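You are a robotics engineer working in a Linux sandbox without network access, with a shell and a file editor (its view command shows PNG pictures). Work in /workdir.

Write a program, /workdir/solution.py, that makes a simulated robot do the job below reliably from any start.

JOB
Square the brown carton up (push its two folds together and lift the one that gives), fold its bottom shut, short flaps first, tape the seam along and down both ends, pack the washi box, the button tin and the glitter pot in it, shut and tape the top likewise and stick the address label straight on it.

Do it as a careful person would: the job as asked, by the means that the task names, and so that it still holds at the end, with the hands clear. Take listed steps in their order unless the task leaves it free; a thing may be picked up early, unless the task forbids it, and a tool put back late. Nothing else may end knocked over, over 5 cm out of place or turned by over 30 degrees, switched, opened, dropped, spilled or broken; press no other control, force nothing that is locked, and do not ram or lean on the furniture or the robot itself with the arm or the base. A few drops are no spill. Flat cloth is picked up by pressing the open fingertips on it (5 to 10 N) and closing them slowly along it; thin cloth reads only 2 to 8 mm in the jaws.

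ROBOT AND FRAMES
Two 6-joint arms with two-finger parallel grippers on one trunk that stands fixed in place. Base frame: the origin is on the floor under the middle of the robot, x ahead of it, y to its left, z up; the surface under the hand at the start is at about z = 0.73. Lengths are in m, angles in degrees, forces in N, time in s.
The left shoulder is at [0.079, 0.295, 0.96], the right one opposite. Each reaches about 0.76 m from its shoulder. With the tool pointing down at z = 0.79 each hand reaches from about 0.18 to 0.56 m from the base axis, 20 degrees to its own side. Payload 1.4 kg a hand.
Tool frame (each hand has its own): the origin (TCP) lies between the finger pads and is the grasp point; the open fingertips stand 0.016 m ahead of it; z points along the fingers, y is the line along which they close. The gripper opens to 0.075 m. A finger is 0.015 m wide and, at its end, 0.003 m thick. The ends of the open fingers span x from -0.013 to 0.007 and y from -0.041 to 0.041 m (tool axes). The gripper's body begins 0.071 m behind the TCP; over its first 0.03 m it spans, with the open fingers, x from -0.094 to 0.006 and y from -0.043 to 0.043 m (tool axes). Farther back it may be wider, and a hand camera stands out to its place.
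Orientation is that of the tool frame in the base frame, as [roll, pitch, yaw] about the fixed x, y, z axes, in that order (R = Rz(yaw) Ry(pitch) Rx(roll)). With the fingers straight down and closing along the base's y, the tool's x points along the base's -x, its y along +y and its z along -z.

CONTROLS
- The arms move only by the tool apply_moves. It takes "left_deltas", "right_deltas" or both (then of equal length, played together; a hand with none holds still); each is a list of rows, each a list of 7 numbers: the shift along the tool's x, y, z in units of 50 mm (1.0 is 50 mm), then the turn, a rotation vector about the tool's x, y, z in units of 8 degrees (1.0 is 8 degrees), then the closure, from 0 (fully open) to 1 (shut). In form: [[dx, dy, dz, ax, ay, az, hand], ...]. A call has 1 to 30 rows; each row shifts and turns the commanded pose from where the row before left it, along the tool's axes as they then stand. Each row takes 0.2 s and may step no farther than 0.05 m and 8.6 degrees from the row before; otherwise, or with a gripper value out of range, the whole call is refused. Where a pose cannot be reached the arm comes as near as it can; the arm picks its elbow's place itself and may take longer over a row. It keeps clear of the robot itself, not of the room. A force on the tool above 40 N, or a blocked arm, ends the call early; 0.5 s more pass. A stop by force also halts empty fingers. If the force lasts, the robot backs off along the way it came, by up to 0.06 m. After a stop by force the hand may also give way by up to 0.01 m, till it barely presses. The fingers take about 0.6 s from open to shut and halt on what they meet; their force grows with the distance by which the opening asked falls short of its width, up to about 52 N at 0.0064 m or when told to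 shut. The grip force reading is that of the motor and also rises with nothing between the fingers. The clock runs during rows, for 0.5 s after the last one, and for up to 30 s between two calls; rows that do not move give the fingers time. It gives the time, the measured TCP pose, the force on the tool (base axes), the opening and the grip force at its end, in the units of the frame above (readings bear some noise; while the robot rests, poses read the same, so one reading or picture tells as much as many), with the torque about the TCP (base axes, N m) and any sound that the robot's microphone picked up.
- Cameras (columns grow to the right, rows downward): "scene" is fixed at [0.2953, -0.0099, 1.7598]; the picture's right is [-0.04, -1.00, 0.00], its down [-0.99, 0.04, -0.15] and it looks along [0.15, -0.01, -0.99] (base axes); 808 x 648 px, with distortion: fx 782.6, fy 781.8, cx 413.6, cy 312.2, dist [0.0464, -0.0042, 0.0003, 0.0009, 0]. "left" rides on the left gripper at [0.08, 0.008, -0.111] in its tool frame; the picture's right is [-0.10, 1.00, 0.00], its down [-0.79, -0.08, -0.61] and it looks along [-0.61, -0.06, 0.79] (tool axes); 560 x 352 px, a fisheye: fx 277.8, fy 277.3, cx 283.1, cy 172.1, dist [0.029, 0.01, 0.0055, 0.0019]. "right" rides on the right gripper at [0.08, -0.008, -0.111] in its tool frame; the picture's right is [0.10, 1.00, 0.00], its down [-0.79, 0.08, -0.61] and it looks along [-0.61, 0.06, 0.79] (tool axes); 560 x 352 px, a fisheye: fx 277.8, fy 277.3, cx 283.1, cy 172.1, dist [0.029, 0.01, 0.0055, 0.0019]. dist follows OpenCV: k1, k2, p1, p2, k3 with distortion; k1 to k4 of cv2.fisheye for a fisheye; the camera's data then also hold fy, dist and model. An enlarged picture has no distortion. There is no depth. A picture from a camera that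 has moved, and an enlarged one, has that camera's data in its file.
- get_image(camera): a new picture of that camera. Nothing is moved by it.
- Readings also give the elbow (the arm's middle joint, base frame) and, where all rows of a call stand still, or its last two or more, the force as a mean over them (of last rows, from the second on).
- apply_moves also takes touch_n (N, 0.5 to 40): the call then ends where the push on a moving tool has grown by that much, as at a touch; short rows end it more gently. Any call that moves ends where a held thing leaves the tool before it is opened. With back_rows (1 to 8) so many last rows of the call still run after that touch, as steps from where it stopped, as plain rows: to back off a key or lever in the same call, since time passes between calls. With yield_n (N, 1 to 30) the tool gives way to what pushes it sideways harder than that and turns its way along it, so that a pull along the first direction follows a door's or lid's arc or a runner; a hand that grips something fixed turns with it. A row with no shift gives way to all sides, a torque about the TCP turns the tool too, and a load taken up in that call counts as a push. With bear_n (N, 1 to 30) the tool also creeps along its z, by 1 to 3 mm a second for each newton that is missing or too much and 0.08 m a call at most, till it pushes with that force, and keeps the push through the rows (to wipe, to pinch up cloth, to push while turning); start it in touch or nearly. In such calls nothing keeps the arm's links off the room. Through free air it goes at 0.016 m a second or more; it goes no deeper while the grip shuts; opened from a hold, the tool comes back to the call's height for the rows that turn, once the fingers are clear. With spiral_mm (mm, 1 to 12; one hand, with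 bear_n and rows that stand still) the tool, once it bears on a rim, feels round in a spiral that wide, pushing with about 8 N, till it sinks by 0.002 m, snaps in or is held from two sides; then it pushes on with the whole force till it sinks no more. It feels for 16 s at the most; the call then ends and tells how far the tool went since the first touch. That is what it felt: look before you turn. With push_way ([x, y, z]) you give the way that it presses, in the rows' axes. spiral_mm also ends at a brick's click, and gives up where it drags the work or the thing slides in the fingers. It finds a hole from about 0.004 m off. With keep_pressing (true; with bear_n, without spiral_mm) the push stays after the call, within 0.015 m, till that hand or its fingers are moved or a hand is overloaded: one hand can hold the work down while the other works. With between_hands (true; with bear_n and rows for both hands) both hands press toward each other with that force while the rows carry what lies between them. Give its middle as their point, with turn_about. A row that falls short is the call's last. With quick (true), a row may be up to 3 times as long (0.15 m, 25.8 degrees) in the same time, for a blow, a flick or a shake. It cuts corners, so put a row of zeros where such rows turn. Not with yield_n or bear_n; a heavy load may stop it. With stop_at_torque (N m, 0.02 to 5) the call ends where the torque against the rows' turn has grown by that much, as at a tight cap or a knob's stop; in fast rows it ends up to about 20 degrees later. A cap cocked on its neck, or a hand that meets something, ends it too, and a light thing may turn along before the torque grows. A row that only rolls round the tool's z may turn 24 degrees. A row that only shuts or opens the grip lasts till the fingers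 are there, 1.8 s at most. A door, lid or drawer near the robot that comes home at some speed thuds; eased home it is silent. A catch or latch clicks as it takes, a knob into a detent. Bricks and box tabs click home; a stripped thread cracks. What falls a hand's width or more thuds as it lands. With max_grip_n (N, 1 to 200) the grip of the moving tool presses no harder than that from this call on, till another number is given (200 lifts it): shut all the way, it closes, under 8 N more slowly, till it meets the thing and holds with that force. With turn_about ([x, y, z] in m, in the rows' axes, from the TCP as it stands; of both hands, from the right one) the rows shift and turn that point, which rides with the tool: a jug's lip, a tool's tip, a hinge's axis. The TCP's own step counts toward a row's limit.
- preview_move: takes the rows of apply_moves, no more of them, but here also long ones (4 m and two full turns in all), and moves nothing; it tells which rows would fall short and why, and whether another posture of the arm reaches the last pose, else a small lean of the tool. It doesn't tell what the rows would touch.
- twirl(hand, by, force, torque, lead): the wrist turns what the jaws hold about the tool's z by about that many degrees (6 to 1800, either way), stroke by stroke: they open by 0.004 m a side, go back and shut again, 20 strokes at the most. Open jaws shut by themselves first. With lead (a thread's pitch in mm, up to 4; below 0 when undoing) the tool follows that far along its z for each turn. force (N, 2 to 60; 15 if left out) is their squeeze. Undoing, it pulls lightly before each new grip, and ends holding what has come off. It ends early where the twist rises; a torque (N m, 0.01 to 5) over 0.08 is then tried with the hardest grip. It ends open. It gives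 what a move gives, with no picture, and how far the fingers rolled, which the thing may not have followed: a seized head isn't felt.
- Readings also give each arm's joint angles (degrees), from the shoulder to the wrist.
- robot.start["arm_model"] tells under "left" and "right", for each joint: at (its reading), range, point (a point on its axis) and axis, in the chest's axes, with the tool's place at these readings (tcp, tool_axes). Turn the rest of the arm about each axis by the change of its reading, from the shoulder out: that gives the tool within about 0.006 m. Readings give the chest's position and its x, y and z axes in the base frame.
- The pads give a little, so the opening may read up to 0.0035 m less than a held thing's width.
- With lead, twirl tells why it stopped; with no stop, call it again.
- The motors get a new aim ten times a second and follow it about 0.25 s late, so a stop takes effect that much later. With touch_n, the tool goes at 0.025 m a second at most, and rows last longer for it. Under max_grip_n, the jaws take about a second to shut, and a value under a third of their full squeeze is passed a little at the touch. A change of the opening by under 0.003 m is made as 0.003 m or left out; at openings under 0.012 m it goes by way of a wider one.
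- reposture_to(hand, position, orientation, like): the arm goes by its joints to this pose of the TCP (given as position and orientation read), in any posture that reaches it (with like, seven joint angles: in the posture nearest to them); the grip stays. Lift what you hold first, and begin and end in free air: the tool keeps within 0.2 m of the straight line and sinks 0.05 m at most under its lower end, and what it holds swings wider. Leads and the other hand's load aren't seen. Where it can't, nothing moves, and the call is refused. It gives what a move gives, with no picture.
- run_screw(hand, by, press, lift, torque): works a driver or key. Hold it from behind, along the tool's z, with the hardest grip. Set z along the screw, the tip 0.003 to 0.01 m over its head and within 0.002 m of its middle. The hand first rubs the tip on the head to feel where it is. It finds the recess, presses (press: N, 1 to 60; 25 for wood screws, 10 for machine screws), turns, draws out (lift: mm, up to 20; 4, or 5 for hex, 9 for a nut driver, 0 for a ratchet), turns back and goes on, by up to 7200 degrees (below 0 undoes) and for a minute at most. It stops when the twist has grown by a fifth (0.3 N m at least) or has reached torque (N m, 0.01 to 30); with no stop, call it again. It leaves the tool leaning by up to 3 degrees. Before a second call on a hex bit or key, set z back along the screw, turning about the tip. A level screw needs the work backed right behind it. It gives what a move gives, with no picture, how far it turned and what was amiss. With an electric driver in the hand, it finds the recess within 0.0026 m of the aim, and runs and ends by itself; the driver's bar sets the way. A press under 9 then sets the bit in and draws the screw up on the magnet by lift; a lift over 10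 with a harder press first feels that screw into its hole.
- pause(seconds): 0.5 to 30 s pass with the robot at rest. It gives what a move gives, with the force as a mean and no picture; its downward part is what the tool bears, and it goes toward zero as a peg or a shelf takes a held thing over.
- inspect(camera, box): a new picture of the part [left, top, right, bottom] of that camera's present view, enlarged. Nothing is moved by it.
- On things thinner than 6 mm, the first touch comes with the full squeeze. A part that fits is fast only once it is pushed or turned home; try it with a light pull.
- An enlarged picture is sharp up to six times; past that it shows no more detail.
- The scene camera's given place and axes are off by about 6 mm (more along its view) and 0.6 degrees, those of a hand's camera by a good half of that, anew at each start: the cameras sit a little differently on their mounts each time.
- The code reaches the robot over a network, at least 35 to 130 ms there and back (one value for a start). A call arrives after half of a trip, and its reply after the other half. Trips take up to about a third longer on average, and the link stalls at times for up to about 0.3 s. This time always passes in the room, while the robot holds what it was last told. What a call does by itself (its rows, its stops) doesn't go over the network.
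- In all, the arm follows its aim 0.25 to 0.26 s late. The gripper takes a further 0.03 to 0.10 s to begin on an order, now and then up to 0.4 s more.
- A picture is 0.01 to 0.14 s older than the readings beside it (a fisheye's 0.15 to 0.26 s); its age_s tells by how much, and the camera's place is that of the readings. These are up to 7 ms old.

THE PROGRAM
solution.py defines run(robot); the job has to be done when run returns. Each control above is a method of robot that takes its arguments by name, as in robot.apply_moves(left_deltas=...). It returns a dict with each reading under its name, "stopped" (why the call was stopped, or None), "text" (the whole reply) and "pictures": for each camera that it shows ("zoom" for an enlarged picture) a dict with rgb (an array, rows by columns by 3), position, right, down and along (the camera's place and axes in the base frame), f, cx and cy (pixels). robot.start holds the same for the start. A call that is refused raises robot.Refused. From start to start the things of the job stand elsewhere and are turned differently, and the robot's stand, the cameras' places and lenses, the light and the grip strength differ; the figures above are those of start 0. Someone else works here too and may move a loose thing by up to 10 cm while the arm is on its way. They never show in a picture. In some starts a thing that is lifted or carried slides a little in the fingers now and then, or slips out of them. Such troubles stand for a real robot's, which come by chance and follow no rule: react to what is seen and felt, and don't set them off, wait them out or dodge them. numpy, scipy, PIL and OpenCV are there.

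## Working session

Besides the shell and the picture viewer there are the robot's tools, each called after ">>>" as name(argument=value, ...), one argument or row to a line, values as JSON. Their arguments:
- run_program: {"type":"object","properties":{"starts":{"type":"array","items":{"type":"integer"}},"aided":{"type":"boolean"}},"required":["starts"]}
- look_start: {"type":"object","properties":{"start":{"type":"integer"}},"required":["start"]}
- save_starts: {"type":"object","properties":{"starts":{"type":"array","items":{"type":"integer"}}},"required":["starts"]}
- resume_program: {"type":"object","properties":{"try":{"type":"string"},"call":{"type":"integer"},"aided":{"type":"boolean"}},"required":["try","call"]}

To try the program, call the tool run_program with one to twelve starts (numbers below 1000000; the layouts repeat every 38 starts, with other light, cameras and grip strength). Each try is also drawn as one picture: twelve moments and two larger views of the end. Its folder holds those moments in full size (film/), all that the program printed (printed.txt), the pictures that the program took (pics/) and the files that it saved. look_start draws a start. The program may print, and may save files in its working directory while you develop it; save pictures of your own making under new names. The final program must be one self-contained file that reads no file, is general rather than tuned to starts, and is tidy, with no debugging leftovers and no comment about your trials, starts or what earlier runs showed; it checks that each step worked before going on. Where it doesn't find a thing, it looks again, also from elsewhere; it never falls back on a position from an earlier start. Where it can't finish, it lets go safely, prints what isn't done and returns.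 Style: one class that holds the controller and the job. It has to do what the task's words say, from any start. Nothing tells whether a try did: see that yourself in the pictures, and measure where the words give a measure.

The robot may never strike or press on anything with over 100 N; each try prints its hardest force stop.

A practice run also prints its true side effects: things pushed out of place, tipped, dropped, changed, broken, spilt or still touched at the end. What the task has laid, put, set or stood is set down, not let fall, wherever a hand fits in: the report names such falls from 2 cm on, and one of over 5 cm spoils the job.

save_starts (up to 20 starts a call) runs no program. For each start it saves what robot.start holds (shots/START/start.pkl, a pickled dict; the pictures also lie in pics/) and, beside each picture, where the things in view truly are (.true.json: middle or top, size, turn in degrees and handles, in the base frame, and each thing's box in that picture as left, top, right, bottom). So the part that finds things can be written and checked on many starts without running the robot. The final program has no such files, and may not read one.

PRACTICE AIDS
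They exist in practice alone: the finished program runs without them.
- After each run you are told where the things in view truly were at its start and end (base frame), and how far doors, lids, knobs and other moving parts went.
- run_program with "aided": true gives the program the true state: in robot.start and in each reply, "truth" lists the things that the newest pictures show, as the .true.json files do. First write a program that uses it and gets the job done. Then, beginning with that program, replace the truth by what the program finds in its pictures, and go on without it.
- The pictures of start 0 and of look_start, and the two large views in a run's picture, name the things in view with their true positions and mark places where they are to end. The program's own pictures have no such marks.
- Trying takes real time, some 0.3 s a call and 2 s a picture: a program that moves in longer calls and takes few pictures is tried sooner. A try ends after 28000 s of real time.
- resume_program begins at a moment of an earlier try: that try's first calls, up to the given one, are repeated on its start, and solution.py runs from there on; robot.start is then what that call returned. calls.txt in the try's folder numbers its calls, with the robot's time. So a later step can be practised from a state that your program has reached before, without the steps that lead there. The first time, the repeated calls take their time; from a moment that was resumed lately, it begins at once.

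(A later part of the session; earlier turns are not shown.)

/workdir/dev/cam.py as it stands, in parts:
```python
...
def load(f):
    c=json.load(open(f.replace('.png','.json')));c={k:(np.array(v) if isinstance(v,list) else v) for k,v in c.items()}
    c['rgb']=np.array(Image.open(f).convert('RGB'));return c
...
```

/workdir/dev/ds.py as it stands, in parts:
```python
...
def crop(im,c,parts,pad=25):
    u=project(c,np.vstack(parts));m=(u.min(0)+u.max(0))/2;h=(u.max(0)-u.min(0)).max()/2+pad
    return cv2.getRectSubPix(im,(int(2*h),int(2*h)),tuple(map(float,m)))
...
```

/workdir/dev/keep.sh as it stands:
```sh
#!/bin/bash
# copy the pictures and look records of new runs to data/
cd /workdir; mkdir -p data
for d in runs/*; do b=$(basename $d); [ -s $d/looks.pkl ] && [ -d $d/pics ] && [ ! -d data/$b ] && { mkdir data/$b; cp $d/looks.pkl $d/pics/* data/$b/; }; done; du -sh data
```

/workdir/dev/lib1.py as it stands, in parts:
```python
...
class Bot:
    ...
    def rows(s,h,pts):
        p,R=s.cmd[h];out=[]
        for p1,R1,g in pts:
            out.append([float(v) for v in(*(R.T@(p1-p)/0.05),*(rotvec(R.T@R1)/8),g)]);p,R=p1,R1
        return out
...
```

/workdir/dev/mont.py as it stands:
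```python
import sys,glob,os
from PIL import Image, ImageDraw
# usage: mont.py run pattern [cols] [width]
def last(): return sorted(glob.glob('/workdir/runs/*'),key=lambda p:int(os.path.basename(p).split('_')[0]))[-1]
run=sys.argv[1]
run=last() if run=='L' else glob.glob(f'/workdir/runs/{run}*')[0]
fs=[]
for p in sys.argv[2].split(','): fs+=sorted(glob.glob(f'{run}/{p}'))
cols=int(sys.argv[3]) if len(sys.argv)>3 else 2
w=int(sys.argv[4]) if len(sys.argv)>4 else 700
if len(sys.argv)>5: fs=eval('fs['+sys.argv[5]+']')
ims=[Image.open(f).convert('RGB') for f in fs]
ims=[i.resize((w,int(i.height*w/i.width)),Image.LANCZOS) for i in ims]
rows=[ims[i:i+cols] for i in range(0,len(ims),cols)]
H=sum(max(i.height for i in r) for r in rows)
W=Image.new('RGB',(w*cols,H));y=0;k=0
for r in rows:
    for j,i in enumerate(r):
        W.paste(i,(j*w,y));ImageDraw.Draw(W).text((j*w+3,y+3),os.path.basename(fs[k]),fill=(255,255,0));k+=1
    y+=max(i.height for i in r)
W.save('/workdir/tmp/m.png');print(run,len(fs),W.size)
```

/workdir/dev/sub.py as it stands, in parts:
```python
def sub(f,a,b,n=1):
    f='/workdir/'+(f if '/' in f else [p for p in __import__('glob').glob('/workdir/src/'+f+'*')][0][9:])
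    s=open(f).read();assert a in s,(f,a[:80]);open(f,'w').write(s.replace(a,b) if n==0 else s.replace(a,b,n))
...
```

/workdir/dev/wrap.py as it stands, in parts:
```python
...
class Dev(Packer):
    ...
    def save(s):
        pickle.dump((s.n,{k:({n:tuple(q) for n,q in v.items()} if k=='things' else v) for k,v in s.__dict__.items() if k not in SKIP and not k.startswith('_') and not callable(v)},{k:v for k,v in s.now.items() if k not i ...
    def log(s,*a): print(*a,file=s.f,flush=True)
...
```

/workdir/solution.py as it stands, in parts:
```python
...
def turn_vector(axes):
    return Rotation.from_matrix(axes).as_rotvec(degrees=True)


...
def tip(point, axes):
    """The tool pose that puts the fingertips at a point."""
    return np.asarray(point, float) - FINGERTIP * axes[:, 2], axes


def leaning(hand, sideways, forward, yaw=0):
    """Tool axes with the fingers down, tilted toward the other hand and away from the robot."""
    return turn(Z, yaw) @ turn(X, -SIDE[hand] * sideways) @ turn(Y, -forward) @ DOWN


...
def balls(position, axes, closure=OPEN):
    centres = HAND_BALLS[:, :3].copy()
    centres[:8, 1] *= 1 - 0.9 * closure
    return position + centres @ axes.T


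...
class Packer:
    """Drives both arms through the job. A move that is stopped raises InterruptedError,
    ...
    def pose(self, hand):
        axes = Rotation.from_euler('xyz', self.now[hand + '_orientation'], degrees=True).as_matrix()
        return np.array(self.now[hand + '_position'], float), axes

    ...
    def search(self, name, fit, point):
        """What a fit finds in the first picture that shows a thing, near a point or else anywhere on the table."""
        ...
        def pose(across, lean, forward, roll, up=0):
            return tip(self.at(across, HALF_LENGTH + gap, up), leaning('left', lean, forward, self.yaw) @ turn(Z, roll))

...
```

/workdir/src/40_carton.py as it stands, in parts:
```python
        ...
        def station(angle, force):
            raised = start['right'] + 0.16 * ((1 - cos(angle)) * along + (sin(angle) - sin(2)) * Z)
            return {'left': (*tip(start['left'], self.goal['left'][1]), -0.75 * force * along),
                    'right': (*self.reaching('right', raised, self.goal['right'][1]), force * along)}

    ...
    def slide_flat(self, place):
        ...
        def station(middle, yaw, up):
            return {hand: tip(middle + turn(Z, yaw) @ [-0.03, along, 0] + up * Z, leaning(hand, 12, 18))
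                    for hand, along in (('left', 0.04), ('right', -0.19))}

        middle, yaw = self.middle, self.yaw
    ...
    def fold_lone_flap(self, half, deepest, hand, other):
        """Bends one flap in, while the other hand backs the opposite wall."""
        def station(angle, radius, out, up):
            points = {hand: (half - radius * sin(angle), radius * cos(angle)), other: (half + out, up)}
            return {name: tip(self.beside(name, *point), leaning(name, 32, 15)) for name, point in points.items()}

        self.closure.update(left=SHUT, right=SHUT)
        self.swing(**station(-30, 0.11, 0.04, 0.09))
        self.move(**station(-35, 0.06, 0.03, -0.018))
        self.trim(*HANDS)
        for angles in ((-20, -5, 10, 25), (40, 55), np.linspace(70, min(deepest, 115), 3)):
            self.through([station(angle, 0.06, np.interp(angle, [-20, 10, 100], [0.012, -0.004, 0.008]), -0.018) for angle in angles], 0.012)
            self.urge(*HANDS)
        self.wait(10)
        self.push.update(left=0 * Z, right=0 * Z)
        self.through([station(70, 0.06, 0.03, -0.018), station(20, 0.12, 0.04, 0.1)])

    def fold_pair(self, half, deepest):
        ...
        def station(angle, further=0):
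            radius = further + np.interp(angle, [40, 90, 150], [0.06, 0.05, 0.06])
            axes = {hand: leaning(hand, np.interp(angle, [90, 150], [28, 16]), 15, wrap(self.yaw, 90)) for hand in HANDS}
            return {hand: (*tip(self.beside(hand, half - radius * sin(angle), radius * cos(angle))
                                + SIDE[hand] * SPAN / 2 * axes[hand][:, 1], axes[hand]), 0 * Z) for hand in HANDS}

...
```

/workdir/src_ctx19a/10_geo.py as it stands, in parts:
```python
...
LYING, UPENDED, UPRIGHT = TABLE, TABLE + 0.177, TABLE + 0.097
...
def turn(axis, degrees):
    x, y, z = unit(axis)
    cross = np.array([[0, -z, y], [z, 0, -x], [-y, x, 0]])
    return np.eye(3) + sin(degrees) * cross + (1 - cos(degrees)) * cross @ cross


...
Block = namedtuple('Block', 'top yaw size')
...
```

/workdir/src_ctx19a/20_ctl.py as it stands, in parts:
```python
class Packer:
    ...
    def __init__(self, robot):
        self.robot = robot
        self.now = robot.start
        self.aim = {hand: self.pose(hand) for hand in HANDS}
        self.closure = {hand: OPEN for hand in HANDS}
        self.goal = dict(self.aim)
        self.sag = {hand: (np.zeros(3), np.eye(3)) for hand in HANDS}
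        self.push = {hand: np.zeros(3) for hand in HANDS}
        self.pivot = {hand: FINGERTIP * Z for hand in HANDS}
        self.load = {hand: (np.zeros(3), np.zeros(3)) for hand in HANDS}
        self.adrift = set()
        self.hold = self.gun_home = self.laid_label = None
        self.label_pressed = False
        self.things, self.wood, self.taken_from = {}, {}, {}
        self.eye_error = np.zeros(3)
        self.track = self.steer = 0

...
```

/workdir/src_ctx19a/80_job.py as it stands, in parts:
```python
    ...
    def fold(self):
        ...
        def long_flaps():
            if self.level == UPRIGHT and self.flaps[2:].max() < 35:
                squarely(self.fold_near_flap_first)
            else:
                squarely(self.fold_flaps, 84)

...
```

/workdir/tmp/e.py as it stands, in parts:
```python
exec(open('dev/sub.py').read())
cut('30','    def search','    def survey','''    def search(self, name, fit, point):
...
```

>>> run_program(
  starts=[184,189],
  aided=true,
)

```text
start 184: the program ran to its end; ended at 556 s after 301 calls; force stops 1, the hardest at 41 N; side effects: none; picture: runs/133_start184/film.png
truly, at the start (base frame, m): brown carton middle [0.434, -0.145, 0.732], turned -90.0 degrees; washi box middle [0.524, 0.319, 0.75], turned -168.0 degrees; brown carton inside top [0.391, -0.145, 0.813], turned -90.0 degrees; button tin middle [0.589, 0.249, 0.752], turned -155.0 degrees; glitter pot middle [0.503, 0.225, 0.761], turned -165.0 degrees; address label middle [0.577, 0.124, 0.811], turned -165.0 degrees; brown carton left bottom flap middle [0.349, -0.115, 0.738], turned to 0.0 degrees (shut 90.0, open 0.0); brown carton front bottom flap middle [0.345, -0.145, 0.732], turned to 0.0 degrees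 (shut 90.0, open 0.0); brown carton left wall middle [0.434, -0.115, 0.738], turned to 2.0 degrees (shut 90.0, open 0.0); brown carton back bottom flap middle [0.345, -0.305, 0.741], turned to 0.0 degrees (shut 90.0, open 0.0); brown carton back wall middle [0.434, -0.305, 0.741], turned to 178.0 degrees (shut 90.0, open 0.0); brown carton left top flap middle [0.518, -0.115, 0.738], turned to 0.0 degrees (shut 90.0, open 0.0); brown carton front top flap middle [0.522, -0.145, 0.732], turned to 0.0 degrees (shut 90.0, open 0.0); label feeder middle [0.584, 0.099, 0.773], turned -165.0 degrees; card mat middle [0.558, 0.193, 0.733], turned -165.0 degrees; brown carton back top flap middle [0.522, -0.305, 0.741], turned to 0.0 degrees (shut 90.0, open 0.0)
truly, at the end (base frame, m): brown carton middle [0.384, -0.254, 0.859], turned -22.0 degrees; washi box middle [0.524, 0.319, 0.75], turned -168.0 degrees; brown carton inside top [0.415, -0.178, 0.901], turned -22.0 degrees; button tin middle [0.589, 0.249, 0.752], turned -155.0 degrees; glitter pot middle [0.503, 0.225, 0.761], turned -165.0 degrees; address label middle [0.577, 0.124, 0.811], turned -165.0 degrees; brown carton back bottom flap middle [0.446, -0.102, 0.947], turned to 0.4 degrees (shut 90.0, open 0.0)
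truly, parts that move: brown carton left bottom flap turns from 90 (shut) to 0 (open) degrees: 0 at the start, 0 to 82.4 on the way, 48 at the end; brown carton front bottom flap turns from 90 (shut) to 0 (open) degrees: 0 at the start, -2 to 2.9 on the way, 0.7 at the end; brown carton left wall turns from 90 (shut) to 0 (open) degrees: 2 at the start, 2 to 135 on the way, 89.9 at the end; brown carton back bottom flap turns from 90 (shut) to 0 (open) degrees: 0 at the start, -19.5 to 7.1 on the way, 0.4 at the end; brown carton back wall turns from 90 (shut) to 0 (open) degrees: 178 at the start, 45 to 178 on the way, 90.1 at the end; brown carton left top flap turns from 90 (shut) to 0 (open) degrees: 0 at the start, -1.2 to 0 on the way, -1.2 at the end; brown carton front top flap turns from 90 (shut) to 0 (open) degrees: 0 at the start, -12.2 to 3.4 on the way, 0.8 at the end; brown carton back top flap turns from 90 (shut) to 0 (open) degrees: 0 at the start, 0 to 18.7 on the way, 6.4 at the end
STOP folding the long flaps did not work

start 189: the program ran to its end; ended at 168 s after 115 calls; force stops 0; side effects: none; picture: runs/133_start189/film.png
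truly, at the start (base frame, m): brown carton middle [0.388, -0.04, 0.732], turned -112.0 degrees; washi box middle [0.453, 0.176, 0.75], turned -15.0 degrees; brown carton inside top [0.349, -0.025, 0.813], turned -112.0 degrees; button tin middle [0.426, 0.269, 0.752], turned -2.0 degrees; glitter pot middle [0.514, 0.251, 0.761], turned -12.0 degrees; address label middle [0.493, 0.374, 0.811], turned -12.0 degrees; card mat middle [0.479, 0.304, 0.733], turned -12.0 degrees; brown carton left bottom flap middle [0.32, 0.019, 0.738], turned to 0.0 degrees (shut 90.0, open 0.0); brown carton front bottom flap middle [0.305, -0.007, 0.732], turned to 0.0 degrees (shut 90.0, open 0.0); label feeder middle [0.498, 0.4, 0.773], turned -12.0 degrees; brown carton left wall middle [0.399, -0.013, 0.738], turned to 2.0 degrees (shut 90.0, open 0.0); brown carton back bottom flap middle [0.246, -0.156, 0.741], turned to 0.0 degrees (shut 90.0, open 0.0); brown carton back wall middle [0.328, -0.189, 0.741], turned to 178.0 degrees (shut 90.0, open 0.0); brown carton right bottom flap middle [0.238, -0.185, 0.735], turned to -0.0 degrees (shut 90.0, open 0.0); brown carton right wall middle [0.317, -0.217, 0.735], turned to 2.0 degrees (shut 90.0, open 0.0); brown carton left top flap middle [0.478, -0.044, 0.738], turned to 0.0 degrees (shut 90.0, open 0.0)
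truly, at the end (base frame, m): brown carton middle [0.388, -0.04, 0.732], turned -112.0 degrees; washi box middle [0.453, 0.176, 0.75], turned -15.0 degrees; brown carton inside top [0.349, -0.025, 0.813], turned -112.0 degrees; button tin middle [0.426, 0.269, 0.752], turned -2.0 degrees; glitter pot middle [0.514, 0.251, 0.761], turned -12.0 degrees; address label middle [0.493, 0.374, 0.811], turned -12.0 degrees; label feeder middle [0.498, 0.4, 0.773], turned -12.0 degrees; card mat middle [0.479, 0.304, 0.733], turned -12.0 degrees; brown carton left bottom flap middle [0.32, 0.019, 0.738], turned to 0.0 degrees (shut 90.0, open 0.0); brown carton front bottom flap middle [0.305, -0.007, 0.732], turned to 0.0 degrees (shut 90.0, open 0.0)
truly, parts that move: brown carton left bottom flap turns from 90 (shut) to 0 (open) degrees: 0 at the start, 0 to 0 on the way, 0 at the end; brown carton front bottom flap turns from 90 (shut) to 0 (open) degrees: 0 at the start, 0 to 0 on the way, 0 at the end; brown carton left wall turns from 90 (shut) to 0 (open) degrees: 2 at the start, 2 to 2 on the way, 2 at the end; brown carton back bottom flap turns from 90 (shut) to 0 (open) degrees: 0 at the start, 0 to 0 on the way, 0 at the end; brown carton back wall turns from 90 (shut) to 0 (open) degrees: 178 at the start, 178 to 178 on the way, 178 at the end; brown carton right bottom flap turns from 90 (shut) to 0 (open) degrees: -0 at the start, -0 to -0 on the way, -0 at the end; brown carton right wall turns from 90 (shut) to 0 (open) degrees: 2 at the start, 2 to 2 on the way, 2 at the end; brown carton left top flap turns from 90 (shut) to 0 (open) degrees: 0 at the start, 0 to 0 on the way, 0 at the end
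STOP squaring the carton did not work
```

```bash
cd /workdir && dev/keep.sh; dev/lg2 133_start189 51 70 330; dev/fl 133_start184 115 200 | cut -c1-170
```

```text
3.5G	data
51 71 park:sw r [9 -593 1041] e [2 2 1] [1 0 2] F [0 -3 2] o 75 m 32 
52 inspect scene [132, 103, 727, 610]
carton L [388 -38] -23 2 [0 0 0 0] err [0 2] -0.6
53 75 slide_fla:sw l [371 12 889] e [-4 2 -1] [0 1 -1] F [-3 3 -1] o 0 m 47 
53 75 slide_fla:sw r [283 -205 889] e [-4 -3 -1] [-1 0 0] F [1 0 1] o 0 m 40 
54 76 slide_fla:mo l [371 11 765] e [-5 1 0] [1 1 0] F [0 0 1] o 0 m 66 right hand out of reach, approached as far as the arm can:row 5 (row 5: the arm would meet the robot's body; short by 0.009 m and 0.0 degrees)
54 76 slide_fla:mo r [282 -205 771] e [-5 -3 6] [-1 1 0] F [0 0 3] o 0 m 23 right hand out of reach, approached as far as the arm can:row 5 (row 5: the arm would meet the robot's body; short by 0.009 m and 0.0 degrees)
trouble squaring the carton a pose was out of reach
recover
55 77 recover:li l [379 6 825] e [8 -5 -1] [-2 -2 0] F [0 0 -2] o 0 m 59 
55 77 recover:li r [295 -201 832] e [13 3 1] [1 -3 0] F [-1 0 -1] o 0 m 30 
56 78 rise:li l [377 6 883] e [6 -5 -2] [-2 -2 0] F [1 -1 -1] o 0 m 47 
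57 79 rise:li r [292 -203 888] e [10 2 3] [1 -3 0] F [0 0 -2] o 0 m 39 
58 83 park:sw l [280 290 1037] e [0 1 -3] [0 -2 1] F [2 -1 2] o 0 m 25 
58 83 park:sw r [8 -597 1034] e [0 -2 -6] [0 -1 0] F [1 2 -3] o 0 m 32 
59 reposture_to clock: 83.8 left_position: [0.2726, 0.2887, 1.0532] left_orientation: [-179.8, 35.6, 177.4] left_contact_force: [-1.1, 1.2, -3.3] left_moment: [-0.02,
60 reposture_to clock: 84.6 left_position: [0.2721, 0.2887, 1.0534] left_orientation: [-179.8, 35.4, 177.4] left_contact_force: [-1.5, -0.5, -3.7] left_moment: [0.01,
61 inspect scene [120, 111, 725, 625]
carton L [388 -38] -22 2 [0 0 0 0] err [0 2] -0.4
62 89 slide_fla:sw l [370 13 890] e [-5 3 0] [0 1 -1] F [-4 4 -1] o 0 m 47 
62 89 slide_fla:sw r [286 -205 891] e [-2 -2 1] [0 0 0] F [0 0 1] o 0 m 40 
63 90 slide_fla:mo l [369 14 765] e [-6 4 0] [0 1 -1] F [0 0 1] o 0 m 66 right hand out of reach, approached as far as the arm can:row 5 (row 5: the arm would meet the robot's body; short by 0.006 m and 0.0 degrees)
63 90 slide_fla:mo r [283 -203 772] e [-5 -1 7] [-1 1 0] F [0 -1 2] o 0 m 23 right hand out of reach, approached as far as the arm can:row 5 (row 5: the arm would meet the robot's body; short by 0.006 m and 0.0 degrees)
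trouble squaring the carton a pose was out of reach
recover
64 91 recover:li l [376 9 824] e [6 -5 -1] [-2 -2 0] F [0 0 -2] o 0 m 60 
64 91 recover:li r [295 -202 831] e [12 2 0] [1 -3 0] F [0 1 -3] o 0 m 31 
65 92 rise:li l [375 8 884] e [6 -6 -1] [-1 -2 0] F [0 -1 -3] o 0 m 47 
66 93 rise:li r [292 -204 884] e [9 0 -1] [1 -3 0] F [0 0 -2] o 0 m 39 
67 97 park:sw l [281 287 1038] e [1 -1 -2] [-1 -2 1] F [2 -1 2] o 0 m 25 
67 97 park:sw r [5 -598 1031] e [-3 -2 -9] [0 -2 0] F [0 2 -3] o 0 m 32 
68 reposture_to clock: 98.0 left_position: [0.2735, 0.2896, 1.0538] left_orientation: [180.0, 35.7, 177.7] left_contact_force: [-1.2, -1.0, -3.7] left_moment: [0.02, 
69 reposture_to clock: 98.8 left_position: [0.2726, 0.2898, 1.0535] left_orientation: [-180.0, 35.4, 177.6] left_contact_force: [0.1, -2.1, -1.9] left_moment: [0.06, 
70 inspect scene [120, 111, 725, 625]
carton L [388 -38] -22 2 [0 0 0 0] err [0 2] -0.4
115 e_up:mo l e[-5 5 -10] F[-1 1 7] | 0,0,0,0 371,-171,813 -88
116 e_up:mo l e[-2 -3 -5] F[4 -3 -2] r e[-2 -4 6] F[0 -5 17] | 0,0,0,0 371,-175,813 -88
118 e_up:mo l e[1 0 -4] F[-3 5 0] r e[3 6 4] F[-4 2 4] | 0,0,0,0 371,-191,813 -88
119 e_up:mo l e[5 -6 -2] F[0 0 -3] r e[6 1 -2] F[1 0 -2] | 0,0,0,0 371,-191,813 -88
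120 park:sw l e[5 -1 4] F[0 0 2] r e[2 3 -4] F[-1 -2 2]
carton L [415 -183] 2 92 [0 0 0 0] err [2 6] 0.1
123 d_up:sw r e[-4 0 -3] F[0 2 2]
124 d_up:mo r e[-3 -5 -2] F[-1 0 2]
125 d_up:tr r e[0 2 -2] F[0 1 2]
126 d_up:mo r e[-1 -1 -3] F[-1 0 2]
127 d_up:gr r e[6 4 11] F[0 -1 5] | 0,0,0,-20 377,-188,816 -89
128 d_up:mo r e[1 4 3] F[-7 -3 -2] | 0,0,0,7 431,-163,903 -90
129 d_up:gr r e[1 5 3] F[0 1 0] | 0,0,0,1 432,-163,901 -90
130 d_up:sh r e[4 6 -2] F[0 0 -1]
131 park:sw r e[-3 4 -4] F[-1 -2 4]
carton B [436 -160] 0 89 [0 0 -2 4] err [6 4] 0.8
133 pair:sw l e[-3 3 0] F[-5 2 -3] r e[1 -4 -1] F[-4 2 -3]
134 pair:mo l e[-5 3 1] F[0 -1 2] r e[-6 1 -3] F[5 -3 0]
135 pair:tr l e[2 -2 0] F[-1 1 1] r e[1 -2 -3] F[1 0 -3]
136 pair:th l e[3 2 0] F[-6 7 0] r e[4 -8 -1] F[5 -6 2] | 37,42,0,1 432,-164,901 -90
137 pair:th l e[34 -37 45] F[-6 5 31] r e[12 10 9] F[2 2 5] | 59,120,0,-1 459,-185,898 -93
138 urge:mo l e[41 -43 60] F[-3 3 12] STOP r e[6 2 2] F[-1 0 2] STOP | 58,131,0,-1 461,-187,899 -93
trouble folding the short flaps stopped in row 4 (left hand): the forc
139 over:li l e[1 -1 -11] F[-6 5 -2] r e[7 -1 -2] F[1 0 -1] | 31,83,0,-1 466,-201,901 -93
140 rise:li l e[5 -2 -11] F[-2 1 1] | 31,84,0,-1 465,-201,901 -93
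141 rise:li r e[7 -1 1] F[-4 0 -2] | 31,69,0,-1 465,-201,901 -93
142 park:sw l e[1 -1 7] F[1 -2 2] r e[2 3 -2] F[-1 -2 2]
carton B [467 -196] -3 91 [30 70 0 0] err [2 6] 0.1
146 lide:sw l e[-3 4 -3] F[-5 3 -2] r e[1 -3 -2] F[-5 3 -2]
147 lide:mo l e[-6 4 -1] F[1 1 1] r e[-4 1 4] F[0 -1 2]
148 lide:tr l e[2 -1 1] F[1 0 2] r e[1 0 -2] F[-5 2 0]
149 lide:mo l e[9 13 -5] F[-6 14 4] r e[5 -17 -11] F[3 -12 4] | 31,68,0,-1 471,-205,901 -93
150 lide:th l e[3 -2 -4] F[5 -3 0] r e[5 -3 -4] F[-5 3 0] | 31,68,0,-1 434,-178,901 -79
151 lide:mo l e[11 -7 0] F[-1 0 -2] r e[8 -4 -6] F[-1 1 -1]
152 park:sw l e[5 -3 2] F[0 -1 2] r e[3 3 -1] F[-1 -2 3]
carton B [437 -174] 12 89 [30 70 0 0] err [4 5] 0.9
154 d_lo:sw l e[-1 2 -1] F[-6 4 -3] r e[1 -2 1] F[-3 0 -1] | 31,68,0,-1 434,-178,901 -79
155 d_lo:th l e[-4 2 -6] F[5 -5 1] r e[-5 0 2] F[1 0 1]
156 d_lo:th l e[3 -3 2] F[-6 6 -4] r e[2 2 3] F[-6 0 -2] | 31,68,-1,-4 425,-175,901 -67
157 park:sw l e[3 -4 1] F[0 -1 1] r e[3 2 -2] F[-1 -1 2]
carton B [432 -175] 23 86 [30 70 -2 -2] err [9 3] 2.0
159 lone:sw l e[-3 3 -3] F[-3 1 -2] r e[2 -2 0] F[-7 2 -3]
160 lone:mo l e[-4 2 -1] F[0 1 2] r e[-6 0 1] F[0 -1 2]
161 lone:tr l e[-1 -1 -1] F[-3 3 -2] r e[1 -1 -2] F[1 -1 1]
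162 lone:th l e[3 -3 3] F[-4 4 -2] r e[2 1 -3] F[3 -2 -1] | 31,68,-1,-4 422,-164,901 -66
163 urge:mo l e[2 -2 1] F[2 -1 1] r e[2 1 -3] F[6 -2 0]
164 lone:th l e[-2 1 -1] F[-4 5 0] r e[2 2 -2] F[-2 1 -2] | 37,68,-1,-4 422,-164,901 -66
165 urge:mo l e[1 -1 -1] F[-2 2 0] r e[2 2 -2] F[-2 1 -2] | 31,68,-1,-4 422,-164,901 -66
166 lone:th l e[6 -10 12] F[2 -1 8] r e[3 1 1] F[-5 3 0] | 72,68,-1,-4 413,-146,901 -67
167 urge:mo l e[5 -10 10] F[3 -2 13] r e[2 0 0] F[-6 2 0] | 73,68,-1,-4 412,-147,901 -67
169 lone:th l e[8 -6 3] F[-6 4 -3] r e[8 -1 0] F[-6 2 -3] | 42,68,0,-4 413,-142,901 -66
170 park:sw l e[2 -3 1] F[1 -1 1] r e[1 4 -2] F[-1 -3 2]
carton B [418 -140] 24 88 [42 68 0 -2] err [7 4] 1.0
172 d_lo:sw l e[-1 3 -2] F[-4 4 -2] r e[0 -1 0] F[-3 1 -1]
173 d_lo:th l e[-4 3 0] F[0 0 2] r e[-6 -2 -2] F[4 0 2]
174 d_lo:th l e[2 -2 0] F[-2 2 -3] r e[2 2 2] F[-6 0 -2] | 42,68,-2,-6 409,-144,901 -59
175 park:sw l e[3 -4 1] F[2 0 1] r e[2 3 -2] F[0 -2 2]
carton B [415 -144] 32 85 [42 70 -2 -4] err [9 4] 2.5
177 lide:sw l e[-3 4 -4] F[-1 3 0] r e[-3 -3 -1] F[-5 2 -1]
178 lide:mo l e[-5 6 -4] F[0 0 2] r e[-5 0 2] F[0 0 2]
179 lide:tr l e[1 -1 1] F[-3 2 0] r e[2 0 0] F[-2 1 2]
180 lide:mo l e[-1 -1 2] F[-9 14 8] r e[23 -17 -3] F[8 -10 0] | 42,68,-2,-5 423,-158,901 -56
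181 lide:th l e[2 -6 2] F[4 -3 -1] r e[6 -2 -3] F[-3 2 1] | 42,68,-2,-5 437,-189,901 -78
182 lide:mo l e[6 -8 2] F[-1 -1 -2] r e[6 -1 -4] F[-2 2 -1]
183 park:sw l e[4 -4 2] F[1 -1 2] r e[3 4 -1] F[0 -1 3]
carton B [439 -180] 12 93 [42 68 -2 -4] err [1 7] -0.8
185 lone:sw l e[-3 5 -3] F[-5 3 -2] r e[0 -2 -1] F[-5 3 -2]
186 lone:mo l e[-4 3 2] F[0 0 1] r e[-6 0 2] F[0 -1 2]
187 lone:tr l e[0 0 0] F[1 0 2] r e[2 -2 -1] F[-3 1 2]
188 lone:th l e[3 -3 0] F[-5 4 -3] r e[3 1 -2] F[1 -1 -1] | 42,68,-2,-5 434,-17,901 -78
189 urge:mo l e[3 -2 0] F[-2 2 0] r e[3 1 -2] F[2 -1 -1]
190 lone:th l e[-2 1 -2] F[-6 4 -1] r e[4 0 0] F[-4 2 -1] | 43,68,-2,-5 434,-17,901 -78
191 urge:mo l e[0 0 -1] F[-1 0 1] r e[2 1 0] F[-2 1 1] | 42,68,-2,-5 434,-17,901 -78
192 lone:th l e[5 -8 9] F[0 -1 5] r e[1 1 0] F[-4 2 -1] | 82,68,-2,-5 431,-155,909 -78
193 urge:mo l e[5 -8 7] F[-4 2 7] r e[1 1 -1] F[-3 1 0] | 82,68,-2,-5 431,-155,908 -78
195 lone:th l e[7 -5 2] F[-7 4 -3] r e[9 -2 -1] F[-5 3 -2] | 48,68,-1,-5 43,-15,901 -78
196 park:sw l e[2 -3 1] F[1 -1 2] r e[3 3 -1] F[0 -2 1]
carton B [433 -147] 12 88 [50 70 -2 -4] err [5 5] 1.1
198 lide:sw l e[-3 4 -3] F[-5 3 -2] r e[-1 -3 -2] F[-5 3 -3]
199 lide:mo l e[-2 2 0] F[2 0 2] r e[-2 -1 2] F[0 -1 1]
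200 lide:tr l e[0 0 0] F[0 1 2] r e[-1 0 0] F[-4 2 1]
```

```bash
cd /workdir && dev/fl 133_start184 201 260 | grep -v "lide:\|park\|:sw\|:tr" | cut -c1-150; dev/lg2 133_start184 60 100 | grep -E "plant|eye" | tail -12; grep eye runs/133_start184/log.txt; grep -h "robot's body" runs/1[0-3]*/log.txt | sed 's/  */ /g' | awk '{print $3,$4,$5,$6,$7,$8}' | sort | uniq | awk '{c[$1]++; if(c[$1]<4)print}' | head -30; ls runs/132_start184/pics | tr '\n' ' '
```

```text
carton B [426 -168] 52 85 [50 70 -2 -4] err [7 2] 0.0
carton B [452 -180] 84 93 [50 70 0 -2] err [-2 4] 0.6
215 pair:mo l e[-7 5 -4] F[7 -3 2] r e[-6 1 2] F[2 0 2]
217 pair:th l e[21 38 12] F[-3 32 22] r e[0 -35 0] F[-8 -28 25] | 48,68,3,5 463,-182,901 -12
218 pair:th l e[10 -5 7] F[-8 2 -3] r e[7 -1 0] F[-4 3 -2] | 48,68,1,0 436,-134,901 -35
trouble folding the long flaps the flaps are jammed
219 over:li l e[1 2 -3] F[6 -4 3] r e[0 -1 -1] F[0 0 -3]
carton B [439 -127] 55 89 [50 70 0 2] err [4 8] 0.4
carton B [448 -178] 83 92 [50 70 2 0] err [-2 5] 0.5
231 pair:mo l e[-6 5 -6] F[7 -3 1] r e[-6 1 1] F[3 -2 2]
233 pair:th l e[18 35 12] F[-3 31 21] r e[1 -41 -2] F[-7 -27 22] | 48,68,3,5 457,-184,901 -11
234 pair:th l e[9 -3 6] F[-7 4 -4] r e[5 -2 1] F[-5 3 -2] | 48,68,1,0 43,-131,901 -35
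trouble folding the long flaps the flaps are jammed
235 over:li l e[2 1 -4] F[5 -2 2] m3 r e[1 -2 0] F[-4 2 -3] m2
carton B [433 -125] 55 89 [50 70 0 2] err [3 7] 0.8
carton B [448 -179] 83 91 [50 70 2 -2] err [-1 4] 0.1
247 pair:mo l e[-6 5 -4] F[5 -3 1] r e[-6 1 2] F[2 -2 1]
249 pair:th l e[12 35 11] F[-6 32 22] r e[0 -43 -3] F[-9 -29 21] | 48,68,3,5 453,-187,901 -10
250 pair:th l e[9 -5 4] F[-7 4 -2] r e[8 -3 0] F[-4 1 -3] | 48,68,1,0 429,-136,901 -35
trouble folding the long flaps the flaps are jammed
251 over:li l e[1 2 -4] F[-2 2 -3] r e[1 -2 2] F[-5 2 -3] m2
carton B [432 -130] 55 89 [50 70 0 2] err [4 7] 0.5
82 99 plant:sh l [413 -42 727] e [2 -2 0] [0 -1 0] F [-2 1 3] o 0 m 66 
83 100 plant:sh l [413 -42 724] e [1 -2 0] [0 -1 0] F [-2 1 2] o 0 m 66 
84 100 plant:sh l [413 -42 722] e [1 -2 1] [0 -1 0] F [-1 2 4] o 0 m 66 
85 101 plant:sh l [412 -43 721] e [0 -3 3] [-1 0 0] F [-4 5 7] o 0 m 65 
86 102 plant:sh l [411 -43 721] e [0 -4 6] [-2 0 -1] F [-6 9 12] o 0 m 65 
91 109 plant:sh r [415 -461 740] e [1 -1 -1] [0 0 0] F [-5 3 2] o 0 m 29 
92 110 plant:sh r [416 -461 737] e [2 -1 -1] [-1 0 0] F [-1 0 2] o 0 m 30 
93 111 plant:sh r [416 -461 734] e [2 -1 -1] [-1 0 0] F [-1 -1 1] o 0 m 30 
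94 112 plant:sh r [416 -461 731] e [2 -1 -1] [0 0 0] F [-4 2 4] o 0 m 31 
95 112 plant:sh r [416 -461 730] e [2 -1 1] [0 0 0] F [-3 1 6] o 0 m 31 
96 113 plant:sh r [416 -461 730] e [2 -1 4] [0 0 0] F [-3 0 10] o 0 m 31 
97 114 plant:sh r [416 -461 729] e [3 -1 6] [0 0 0] F [-1 -1 15] o 0 m 32 
      eye [-4 -8  0] edge 0.24800000000000014
slide_fla:mo l [369 13 766] e
slide_fla:mo l [369 14 765] e
slide_fla:mo l [370 12 766] e
stand_up:mo r [ 138 -236 994]
stand_up:mo r [ 138 -237 994]
stand_up:mo r [ 140 -236 993]
000_left.json 000_left.png 000_right.json 000_right.png 000_scene.json 000_scene.png 002_scene.json 002_scene.png 003_zoom.json 003_zoom.png 004_zoom.json 004_zoom.png 006_zoom.json 006_zoom.png 008_zoom.json 008_zoom.png 013_zoom.json 013_zoom.png 015_zoom.json 015_zoom.png 018_zoom.json 018_zoom.png 019_zoom.json 019_zoom.png 020_zoom.json 020_zoom.png 021_zoom.json 021_zoom.png 026_right.json 026_right.png 032_right.json 032_right.png 037_right.json 037_right.png 054_right.json 054_right.png 057_zoom.json 057_zoom.png 084_zoom.json 084_zoom.png 144_zoom.json 144_zoom.png 145_zoom.json 145_zoom.png 159_zoom.json 159_zoom.png 171_zoom.json 171_zoom.png 180_zoom.json 180_zoom.png 189_zoom.json 189_zoom.png 203_zoom.json 203_zoom.png 216_zoom.json 216_zoom.png 225_zoom.json 225_zoom.png 238_zoom.json 238_zoom.png 251_zoom.json 251_zoom.png 259_zoom.json 259_zoom.png 272_zoom.json 272_zoom.png 285_zoom.json 285_zoom.png 294_zoom.json 294_zoom.png 307_zoom.json 307_zoom.png 
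```

```bash
cd /workdir && python3 dev/mont.py 132_start184 "pics/144_zoom.png,pics/159_zoom.png,pics/171_zoom.png,pics/189_zoom.png,pics/203_zoom.png,pics/307_zoom.png" 3 400
python3 - <<'P'
import glob,re,numpy as np
R={}
for f in sorted(glob.glob('/workdir/runs/*/log.txt')):
    if int(f.split('/')[3][:3])<85: continue
    L=[re.sub(r'\[ +','[',re.sub(' +',' ',l)).strip() for l in open(f)]
    L=[l for l in L if re.match(r'\d+ \d+ ',l)]
    prev=None;out={}
    for a,b in zip(L,L[1:]):
        w=a.split()
        if w[2]!='plant:sh': prev=w[2]
        elif b.split()[2]!='plant:sh' and prev and prev.startswith(('stop_fold','open_tube')):
            out.setdefault(w[3],int(w[6][:-1]))
    if len(out)==2: R[f.split('/')[3].split('start')[1]]=(out['l'],out['r'])
A=np.array(list(R.values()));print(len(A),A.mean(0),A.std(0),np.corrcoef(A.T)[0,1]);print(R)
P
```

```text
/workdir/runs/132_start184 6 (1200, 640)
55 [733.63636364 730.50909091] [5.87556925 3.1958651 ] -0.025967387160169338
{'9': (729, 728), '41': (738, 729), '61': (740, 732), '65': (745, 737), '66': (729, 730), '68': (731, 736), '71': (735, 728), '73': (736, 729), '100': (734, 729), '103': (742, 731), '104': (729, 729), '106': (730, 728), '109': (738, 728), '110': (740, 727), '111': (736, 729), '79': (738, 731), '80': (725, 732), '99': (739, 733), '115': (731, 731), '116': (733, 728), '118': (725, 741), '119': (726, 732), '120': (743, 728), '134': (730, 731), '138': (735, 730), '141': (741, 739), '143': (741, 726), '144': (730, 728), '148': (744, 727), '149': (736, 729), '159': (728, 735), '160': (727, 728), '161': (729, 728), '162': (729, 731), '163': (736, 730), '164': (722, 732), '165': (729, 731), '166': (731, 730), '167': (727, 729), '168': (737, 731), '169': (728, 730), '170': (739, 730), '171': (739, 732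), '172': (731, 730), '173': (728, 734), '174': (733, 728), '176': (735, 730), '177': (740, 726), '178': (732, 732), '179': (743, 738), '180': (728, 728), '181': (741, 726), '182': (730, 729), '183': (738, 735), '184': (721, 729)}
```

View /workdir/tmp/m.png

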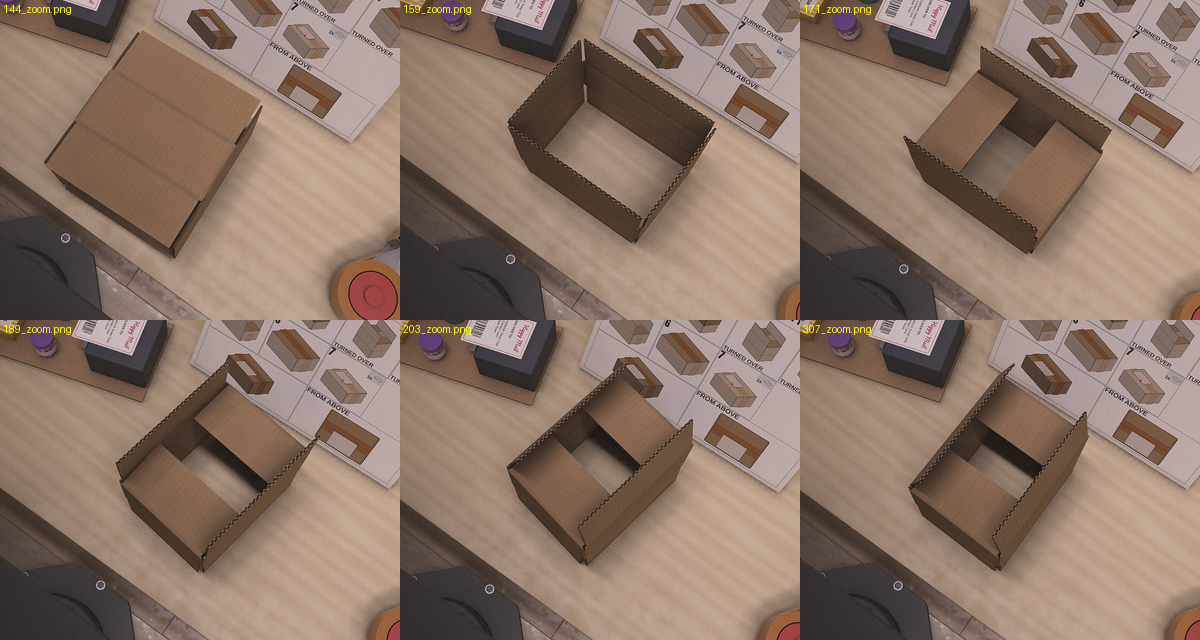

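```bash
cd /workdir && export OMP_NUM_THREADS=1 && cat src/[1-8]*.py - > solution.py <<'P'

import re
def run(robot):
    b=Packer(robot);np.set_printoptions(precision=3,suppress=True)
    for hand,ys in (('right',(-0.5,-0.4,-0.3,-0.2,-0.1,0)),('left',(0.3,0.2,0.1))):
      for y in ys:
        out=[]
        for z in (0.74,0.79,0.84,0.9):
            at,facing=b.pose(hand);rows=[];P=[]
            for x in np.arange(0.34,0.15,-0.01):
                p,R=tip([x,y,z],leaning(hand,0,18));P.append((p,R))
                rows.append([*(facing.T@(p-at)/0.05).tolist(),*(turn_vector(facing.T@R)/8).tolist(),1.0]);at,facing=p,R
            r=robot.preview_move(**{hand+'_deltas':rows})
            m=re.search(r"row (\d+): the arm would meet ([^;)]*)",r['text'])
            if y==-0.2 and z==0.74: print(r['text'][:500])
            out.append(m and (np.round(balls(*P[int(m.group(1))-1])[-1]*1000).astype(int).tolist(),m.group(2)[-8:]))
        print(hand,y,out)
P
python3 -c "import solution"
```

```text
(no output)
```

>>> run_program(
  starts=[189],
  aided=true,
)

```text
start 189: the program ran to its end; ended at 3 s after 36 calls; force stops 0; side effects: none; picture: runs/134_start189/film.png
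truly, at the start (base frame, m): brown carton middle [0.388, -0.04, 0.732], turned -112.0 degrees; washi box middle [0.453, 0.176, 0.75], turned -15.0 degrees; brown carton inside top [0.349, -0.025, 0.813], turned -112.0 degrees; button tin middle [0.426, 0.269, 0.752], turned -2.0 degrees; glitter pot middle [0.514, 0.251, 0.761], turned -12.0 degrees; address label middle [0.493, 0.374, 0.811], turned -12.0 degrees; card mat middle [0.479, 0.304, 0.733], turned -12.0 degrees; brown carton left bottom flap middle [0.32, 0.019, 0.738], turned to 0.0 degrees (shut 90.0, open 0.0); brown carton front bottom flap middle [0.305, -0.007, 0.732], turned to 0.0 degrees (shut 90.0, open 0.0); label feeder middle [0.498, 0.4, 0.773], turned -12.0 degrees; brown carton left wall middle [0.399, -0.013, 0.738], turned to 2.0 degrees (shut 90.0, open 0.0); brown carton back bottom flap middle [0.246, -0.156, 0.741], turned to 0.0 degrees (shut 90.0, open 0.0); brown carton back wall middle [0.328, -0.189, 0.741], turned to 178.0 degrees (shut 90.0, open 0.0); brown carton right bottom flap middle [0.238, -0.185, 0.735], turned to -0.0 degrees (shut 90.0, open 0.0); brown carton right wall middle [0.317, -0.217, 0.735], turned to 2.0 degrees (shut 90.0, open 0.0); brown carton left top flap middle [0.478, -0.044, 0.738], turned to 0.0 degrees (shut 90.0, open 0.0)
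truly, at the end (base frame, m): brown carton middle [0.388, -0.04, 0.732], turned -112.0 degrees; washi box middle [0.453, 0.176, 0.75], turned -15.0 degrees; brown carton inside top [0.349, -0.025, 0.813], turned -112.0 degrees; button tin middle [0.426, 0.269, 0.752], turned -2.0 degrees; glitter pot middle [0.514, 0.251, 0.761], turned -12.0 degrees; address label middle [0.493, 0.374, 0.811], turned -12.0 degrees; card mat middle [0.479, 0.304, 0.733], turned -12.0 degrees; brown carton left bottom flap middle [0.32, 0.019, 0.738], turned to 0.0 degrees (shut 90.0, open 0.0); brown carton front bottom flap middle [0.305, -0.007, 0.732], turned to 0.0 degrees (shut 90.0, open 0.0); label feeder middle [0.498, 0.4, 0.773], turned -12.0 degrees; brown carton left wall middle [0.399, -0.013, 0.738], turned to 2.0 degrees (shut 90.0, open 0.0); brown carton back bottom flap middle [0.246, -0.156, 0.741], turned to 0.0 degrees (shut 90.0, open 0.0); brown carton back wall middle [0.328, -0.189, 0.741], turned to 178.0 degrees (shut 90.0, open 0.0); brown carton right bottom flap middle [0.238, -0.185, 0.735], turned to -0.0 degrees (shut 90.0, open 0.0); brown carton right wall middle [0.317, -0.217, 0.735], turned to 2.0 degrees (shut 90.0, open 0.0); brown carton left top flap middle [0.478, -0.044, 0.738], turned to 0.0 degrees (shut 90.0, open 0.0)
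truly, parts that move: brown carton left bottom flap turns from 90 (shut) to 0 (open) degrees: 0 at the start, 0 to 0 on the way, 0 at the end; brown carton front bottom flap turns from 90 (shut) to 0 (open) degrees: 0 at the start, 0 to 0 on the way, 0 at the end; brown carton left wall turns from 90 (shut) to 0 (open) degrees: 2 at the start, 2 to 2 on the way, 2 at the end; brown carton back bottom flap turns from 90 (shut) to 0 (open) degrees: 0 at the start, 0 to 0 on the way, 0 at the end; brown carton back wall turns from 90 (shut) to 0 (open) degrees: 178 at the start, 178 to 178 on the way, 178 at the end; brown carton right bottom flap turns from 90 (shut) to 0 (open) degrees: -0 at the start, -0 to -0 on the way, -0 at the end; brown carton right wall turns from 90 (shut) to 0 (open) degrees: 2 at the start, 2 to 2 on the way, 2 at the end; brown carton left top flap turns from 90 (shut) to 0 (open) degrees: 0 at the start, 0 to 0 on the way, 0 at the end
right -0.5 [None, None, None, None]
right -0.4 [([174, -405, 842], "t's body"), ([64, -405, 892], "t's body"), ([44, -405, 942], "t's body"), None]
right -0.3 [([174, -305, 842], "t's body"), ([114, -305, 892], "t's body"), ([134, -305, 942], "t's body"), ([114, -305, 1002], "t's body")]
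right hand would fall short: row 5, 6, 7, 8, 9, 10, 11, 12, 13, 14, 15, 16, 17, 18, 19, 20 (row 5: the arm would meet the robot's body; short by 0.004 m and 0.0 degrees; no clear posture reaches the last pose from here)
right -0.2 [([174, -205, 842], "t's body"), ([84, -205, 892], "t's body"), ([44, -205, 942], "t's body"), None]
right -0.1 [([174, -105, 842], "t's body"), ([54, -105, 892], "t's body"), ([44, -105, 942], "t's body"), None]
right 0 [([174, -5, 842], "t's body"), ([64, -5, 892], "t's body"), ([44, -5, 942], "t's body"), None]
left 0.3 [([174, 295, 842], "t's body"), ([114, 295, 892], "t's body"), ([134, 295, 942], "t's body"), ([114, 295, 1002], "t's body")]
left 0.2 [([174, 195, 842], "t's body"), ([84, 195, 892], "t's body"), ([44, 195, 942], "t's body"), None]
left 0.1 [([174, 95, 842], "t's body"), ([184, 95, 892], 'ther arm'), ([214, 95, 942], 'ther arm'), ([214, 95, 1002], 'ther arm')]
```

```bash
cd /workdir && export OMP_NUM_THREADS=1 && cat dev/sub.py && python3 - <<'P'
exec(open('dev/sub.py').read())
sub('40',"""            return {hand: tip(middle + turn(Z, yaw) @ [-0.03, along, 0] + up * Z, leaning(hand, 12, 18))
                    for hand, along in (('left', 0.04), ('right', -0.19))}
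""","""            points = {hand: middle + turn(Z, yaw) @ [-0.03, along, up] for hand, along in (('left', 0.04), ('right', -0.19))}
            return {hand: tip(point, leaning(hand, 12, np.interp(point[0], [0.24, 0.33], [-8, 18]))) for hand, point in points.items()}
""")
sub('40',"np.interp(angle, [40, 90, 150], [0.06, 0.05, 0.06])","np.interp(angle, [0, 30, 90, 150], [0.056, 0.05, 0.05, 0.06])")
sub('40',"station(angle, 0.06, np.interp(angle, [-20, 10, 100], [0.012, -0.004, 0.008]), -0.018)","station(angle, 0.05, np.interp(angle, [-20, 10, 100], [0.012, 0, 0.008]), -0.018)")
sub('40',"if self.level == UPRIGHT and self.flaps[2:].max() < 35:","if (self.level == UPRIGHT or self.flaps[:2].min() < 70) and self.flaps[2:].max() < 35:")
sub('20',"self.things, self.wood, self.taken_from = {}, {}, {}","self.things, self.wood, self.taken_from = {'trunk': Block(0.855 * Z, 0, (0.32, 0.94, 1))}, {}, {}")
P
cat > dev/peeks.py <<'P'
import sys,glob,json,numpy as np
from PIL import Image,ImageDraw
ims=[]
for r in sys.argv[2:]:
    fs=[]
    for f in sorted(glob.glob(f'/workdir/runs/{r}/pics/*_right.json'),key=lambda f:int(f.split('/')[-1].split('_')[0])):
        c=json.load(open(f));p=c['position']
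        if abs(p[2]-1.097)<0.02 and c['along'][2]<-0.9 and -0.42<p[1]<-0.1: fs.append(f)
    for f in fs[-int(sys.argv[1]):]:
        i=Image.open(f[:-4]+'png').convert('RGB').crop((140,40,420,320)).resize((300,300)).point(lambda v:int(255*(v/255)**0.6));ImageDraw.Draw(i).text((3,3),r+' '+f.split('/')[-1],fill=(255,255,0));ims.append(i)
W=Image.new('RGB',(1200,300*((len(ims)+3)//4)))
for k,i in enumerate(ims): W.paste(i,(k%4*300,k//4*300))
W.save('/workdir/tmp/m.png')
P
python3 dev/peeks.py 1 132_start{185,186,187,188,190,191,192,193,194,195} 131_start177 131_start178
```

```text
def sub(f,a,b,n=1):
    f='/workdir/'+(f if '/' in f else [p for p in __import__('glob').glob('/workdir/src/'+f+'*')][0][9:])
    s=open(f).read();assert a in s,(f,a[:80]);open(f,'w').write(s.replace(a,b) if n==0 else s.replace(a,b,n))
def cut(f,a,b,new):
    f='/workdir/'+(f if '/' in f else [p for p in __import__('glob').glob('/workdir/src/'+f+'*')][0][9:])
    s=open(f).read();i=s.index(a);j=s.index(b,i+1) if b else len(s);open(f,'w').write(s[:i]+new+s[j:])Traceback (most recent call last):
  File "<stdin>", line 9, in <module>
  File "<string>", line 3, in sub
AssertionError: ('/workdir/src/40_carton.py', 'if self.level == UPRIGHT and self.flaps[2:].max() < 35:')
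```

```bash
cd /workdir && python3 - <<'P'
exec(open('dev/sub.py').read())
sub('80',"if self.level == UPRIGHT and self.flaps[2:].max() < 35:","if (self.level == UPRIGHT or self.flaps[:2].min() < 70) and self.flaps[2:].max() < 35:")
sub('20',"self.things, self.wood, self.taken_from = {}, {}, {}","self.things, self.wood, self.taken_from = {'trunk': Block(0.855 * Z, 0, (0.32, 0.94, 1))}, {}, {}")
P
```

```text
(no output)
```

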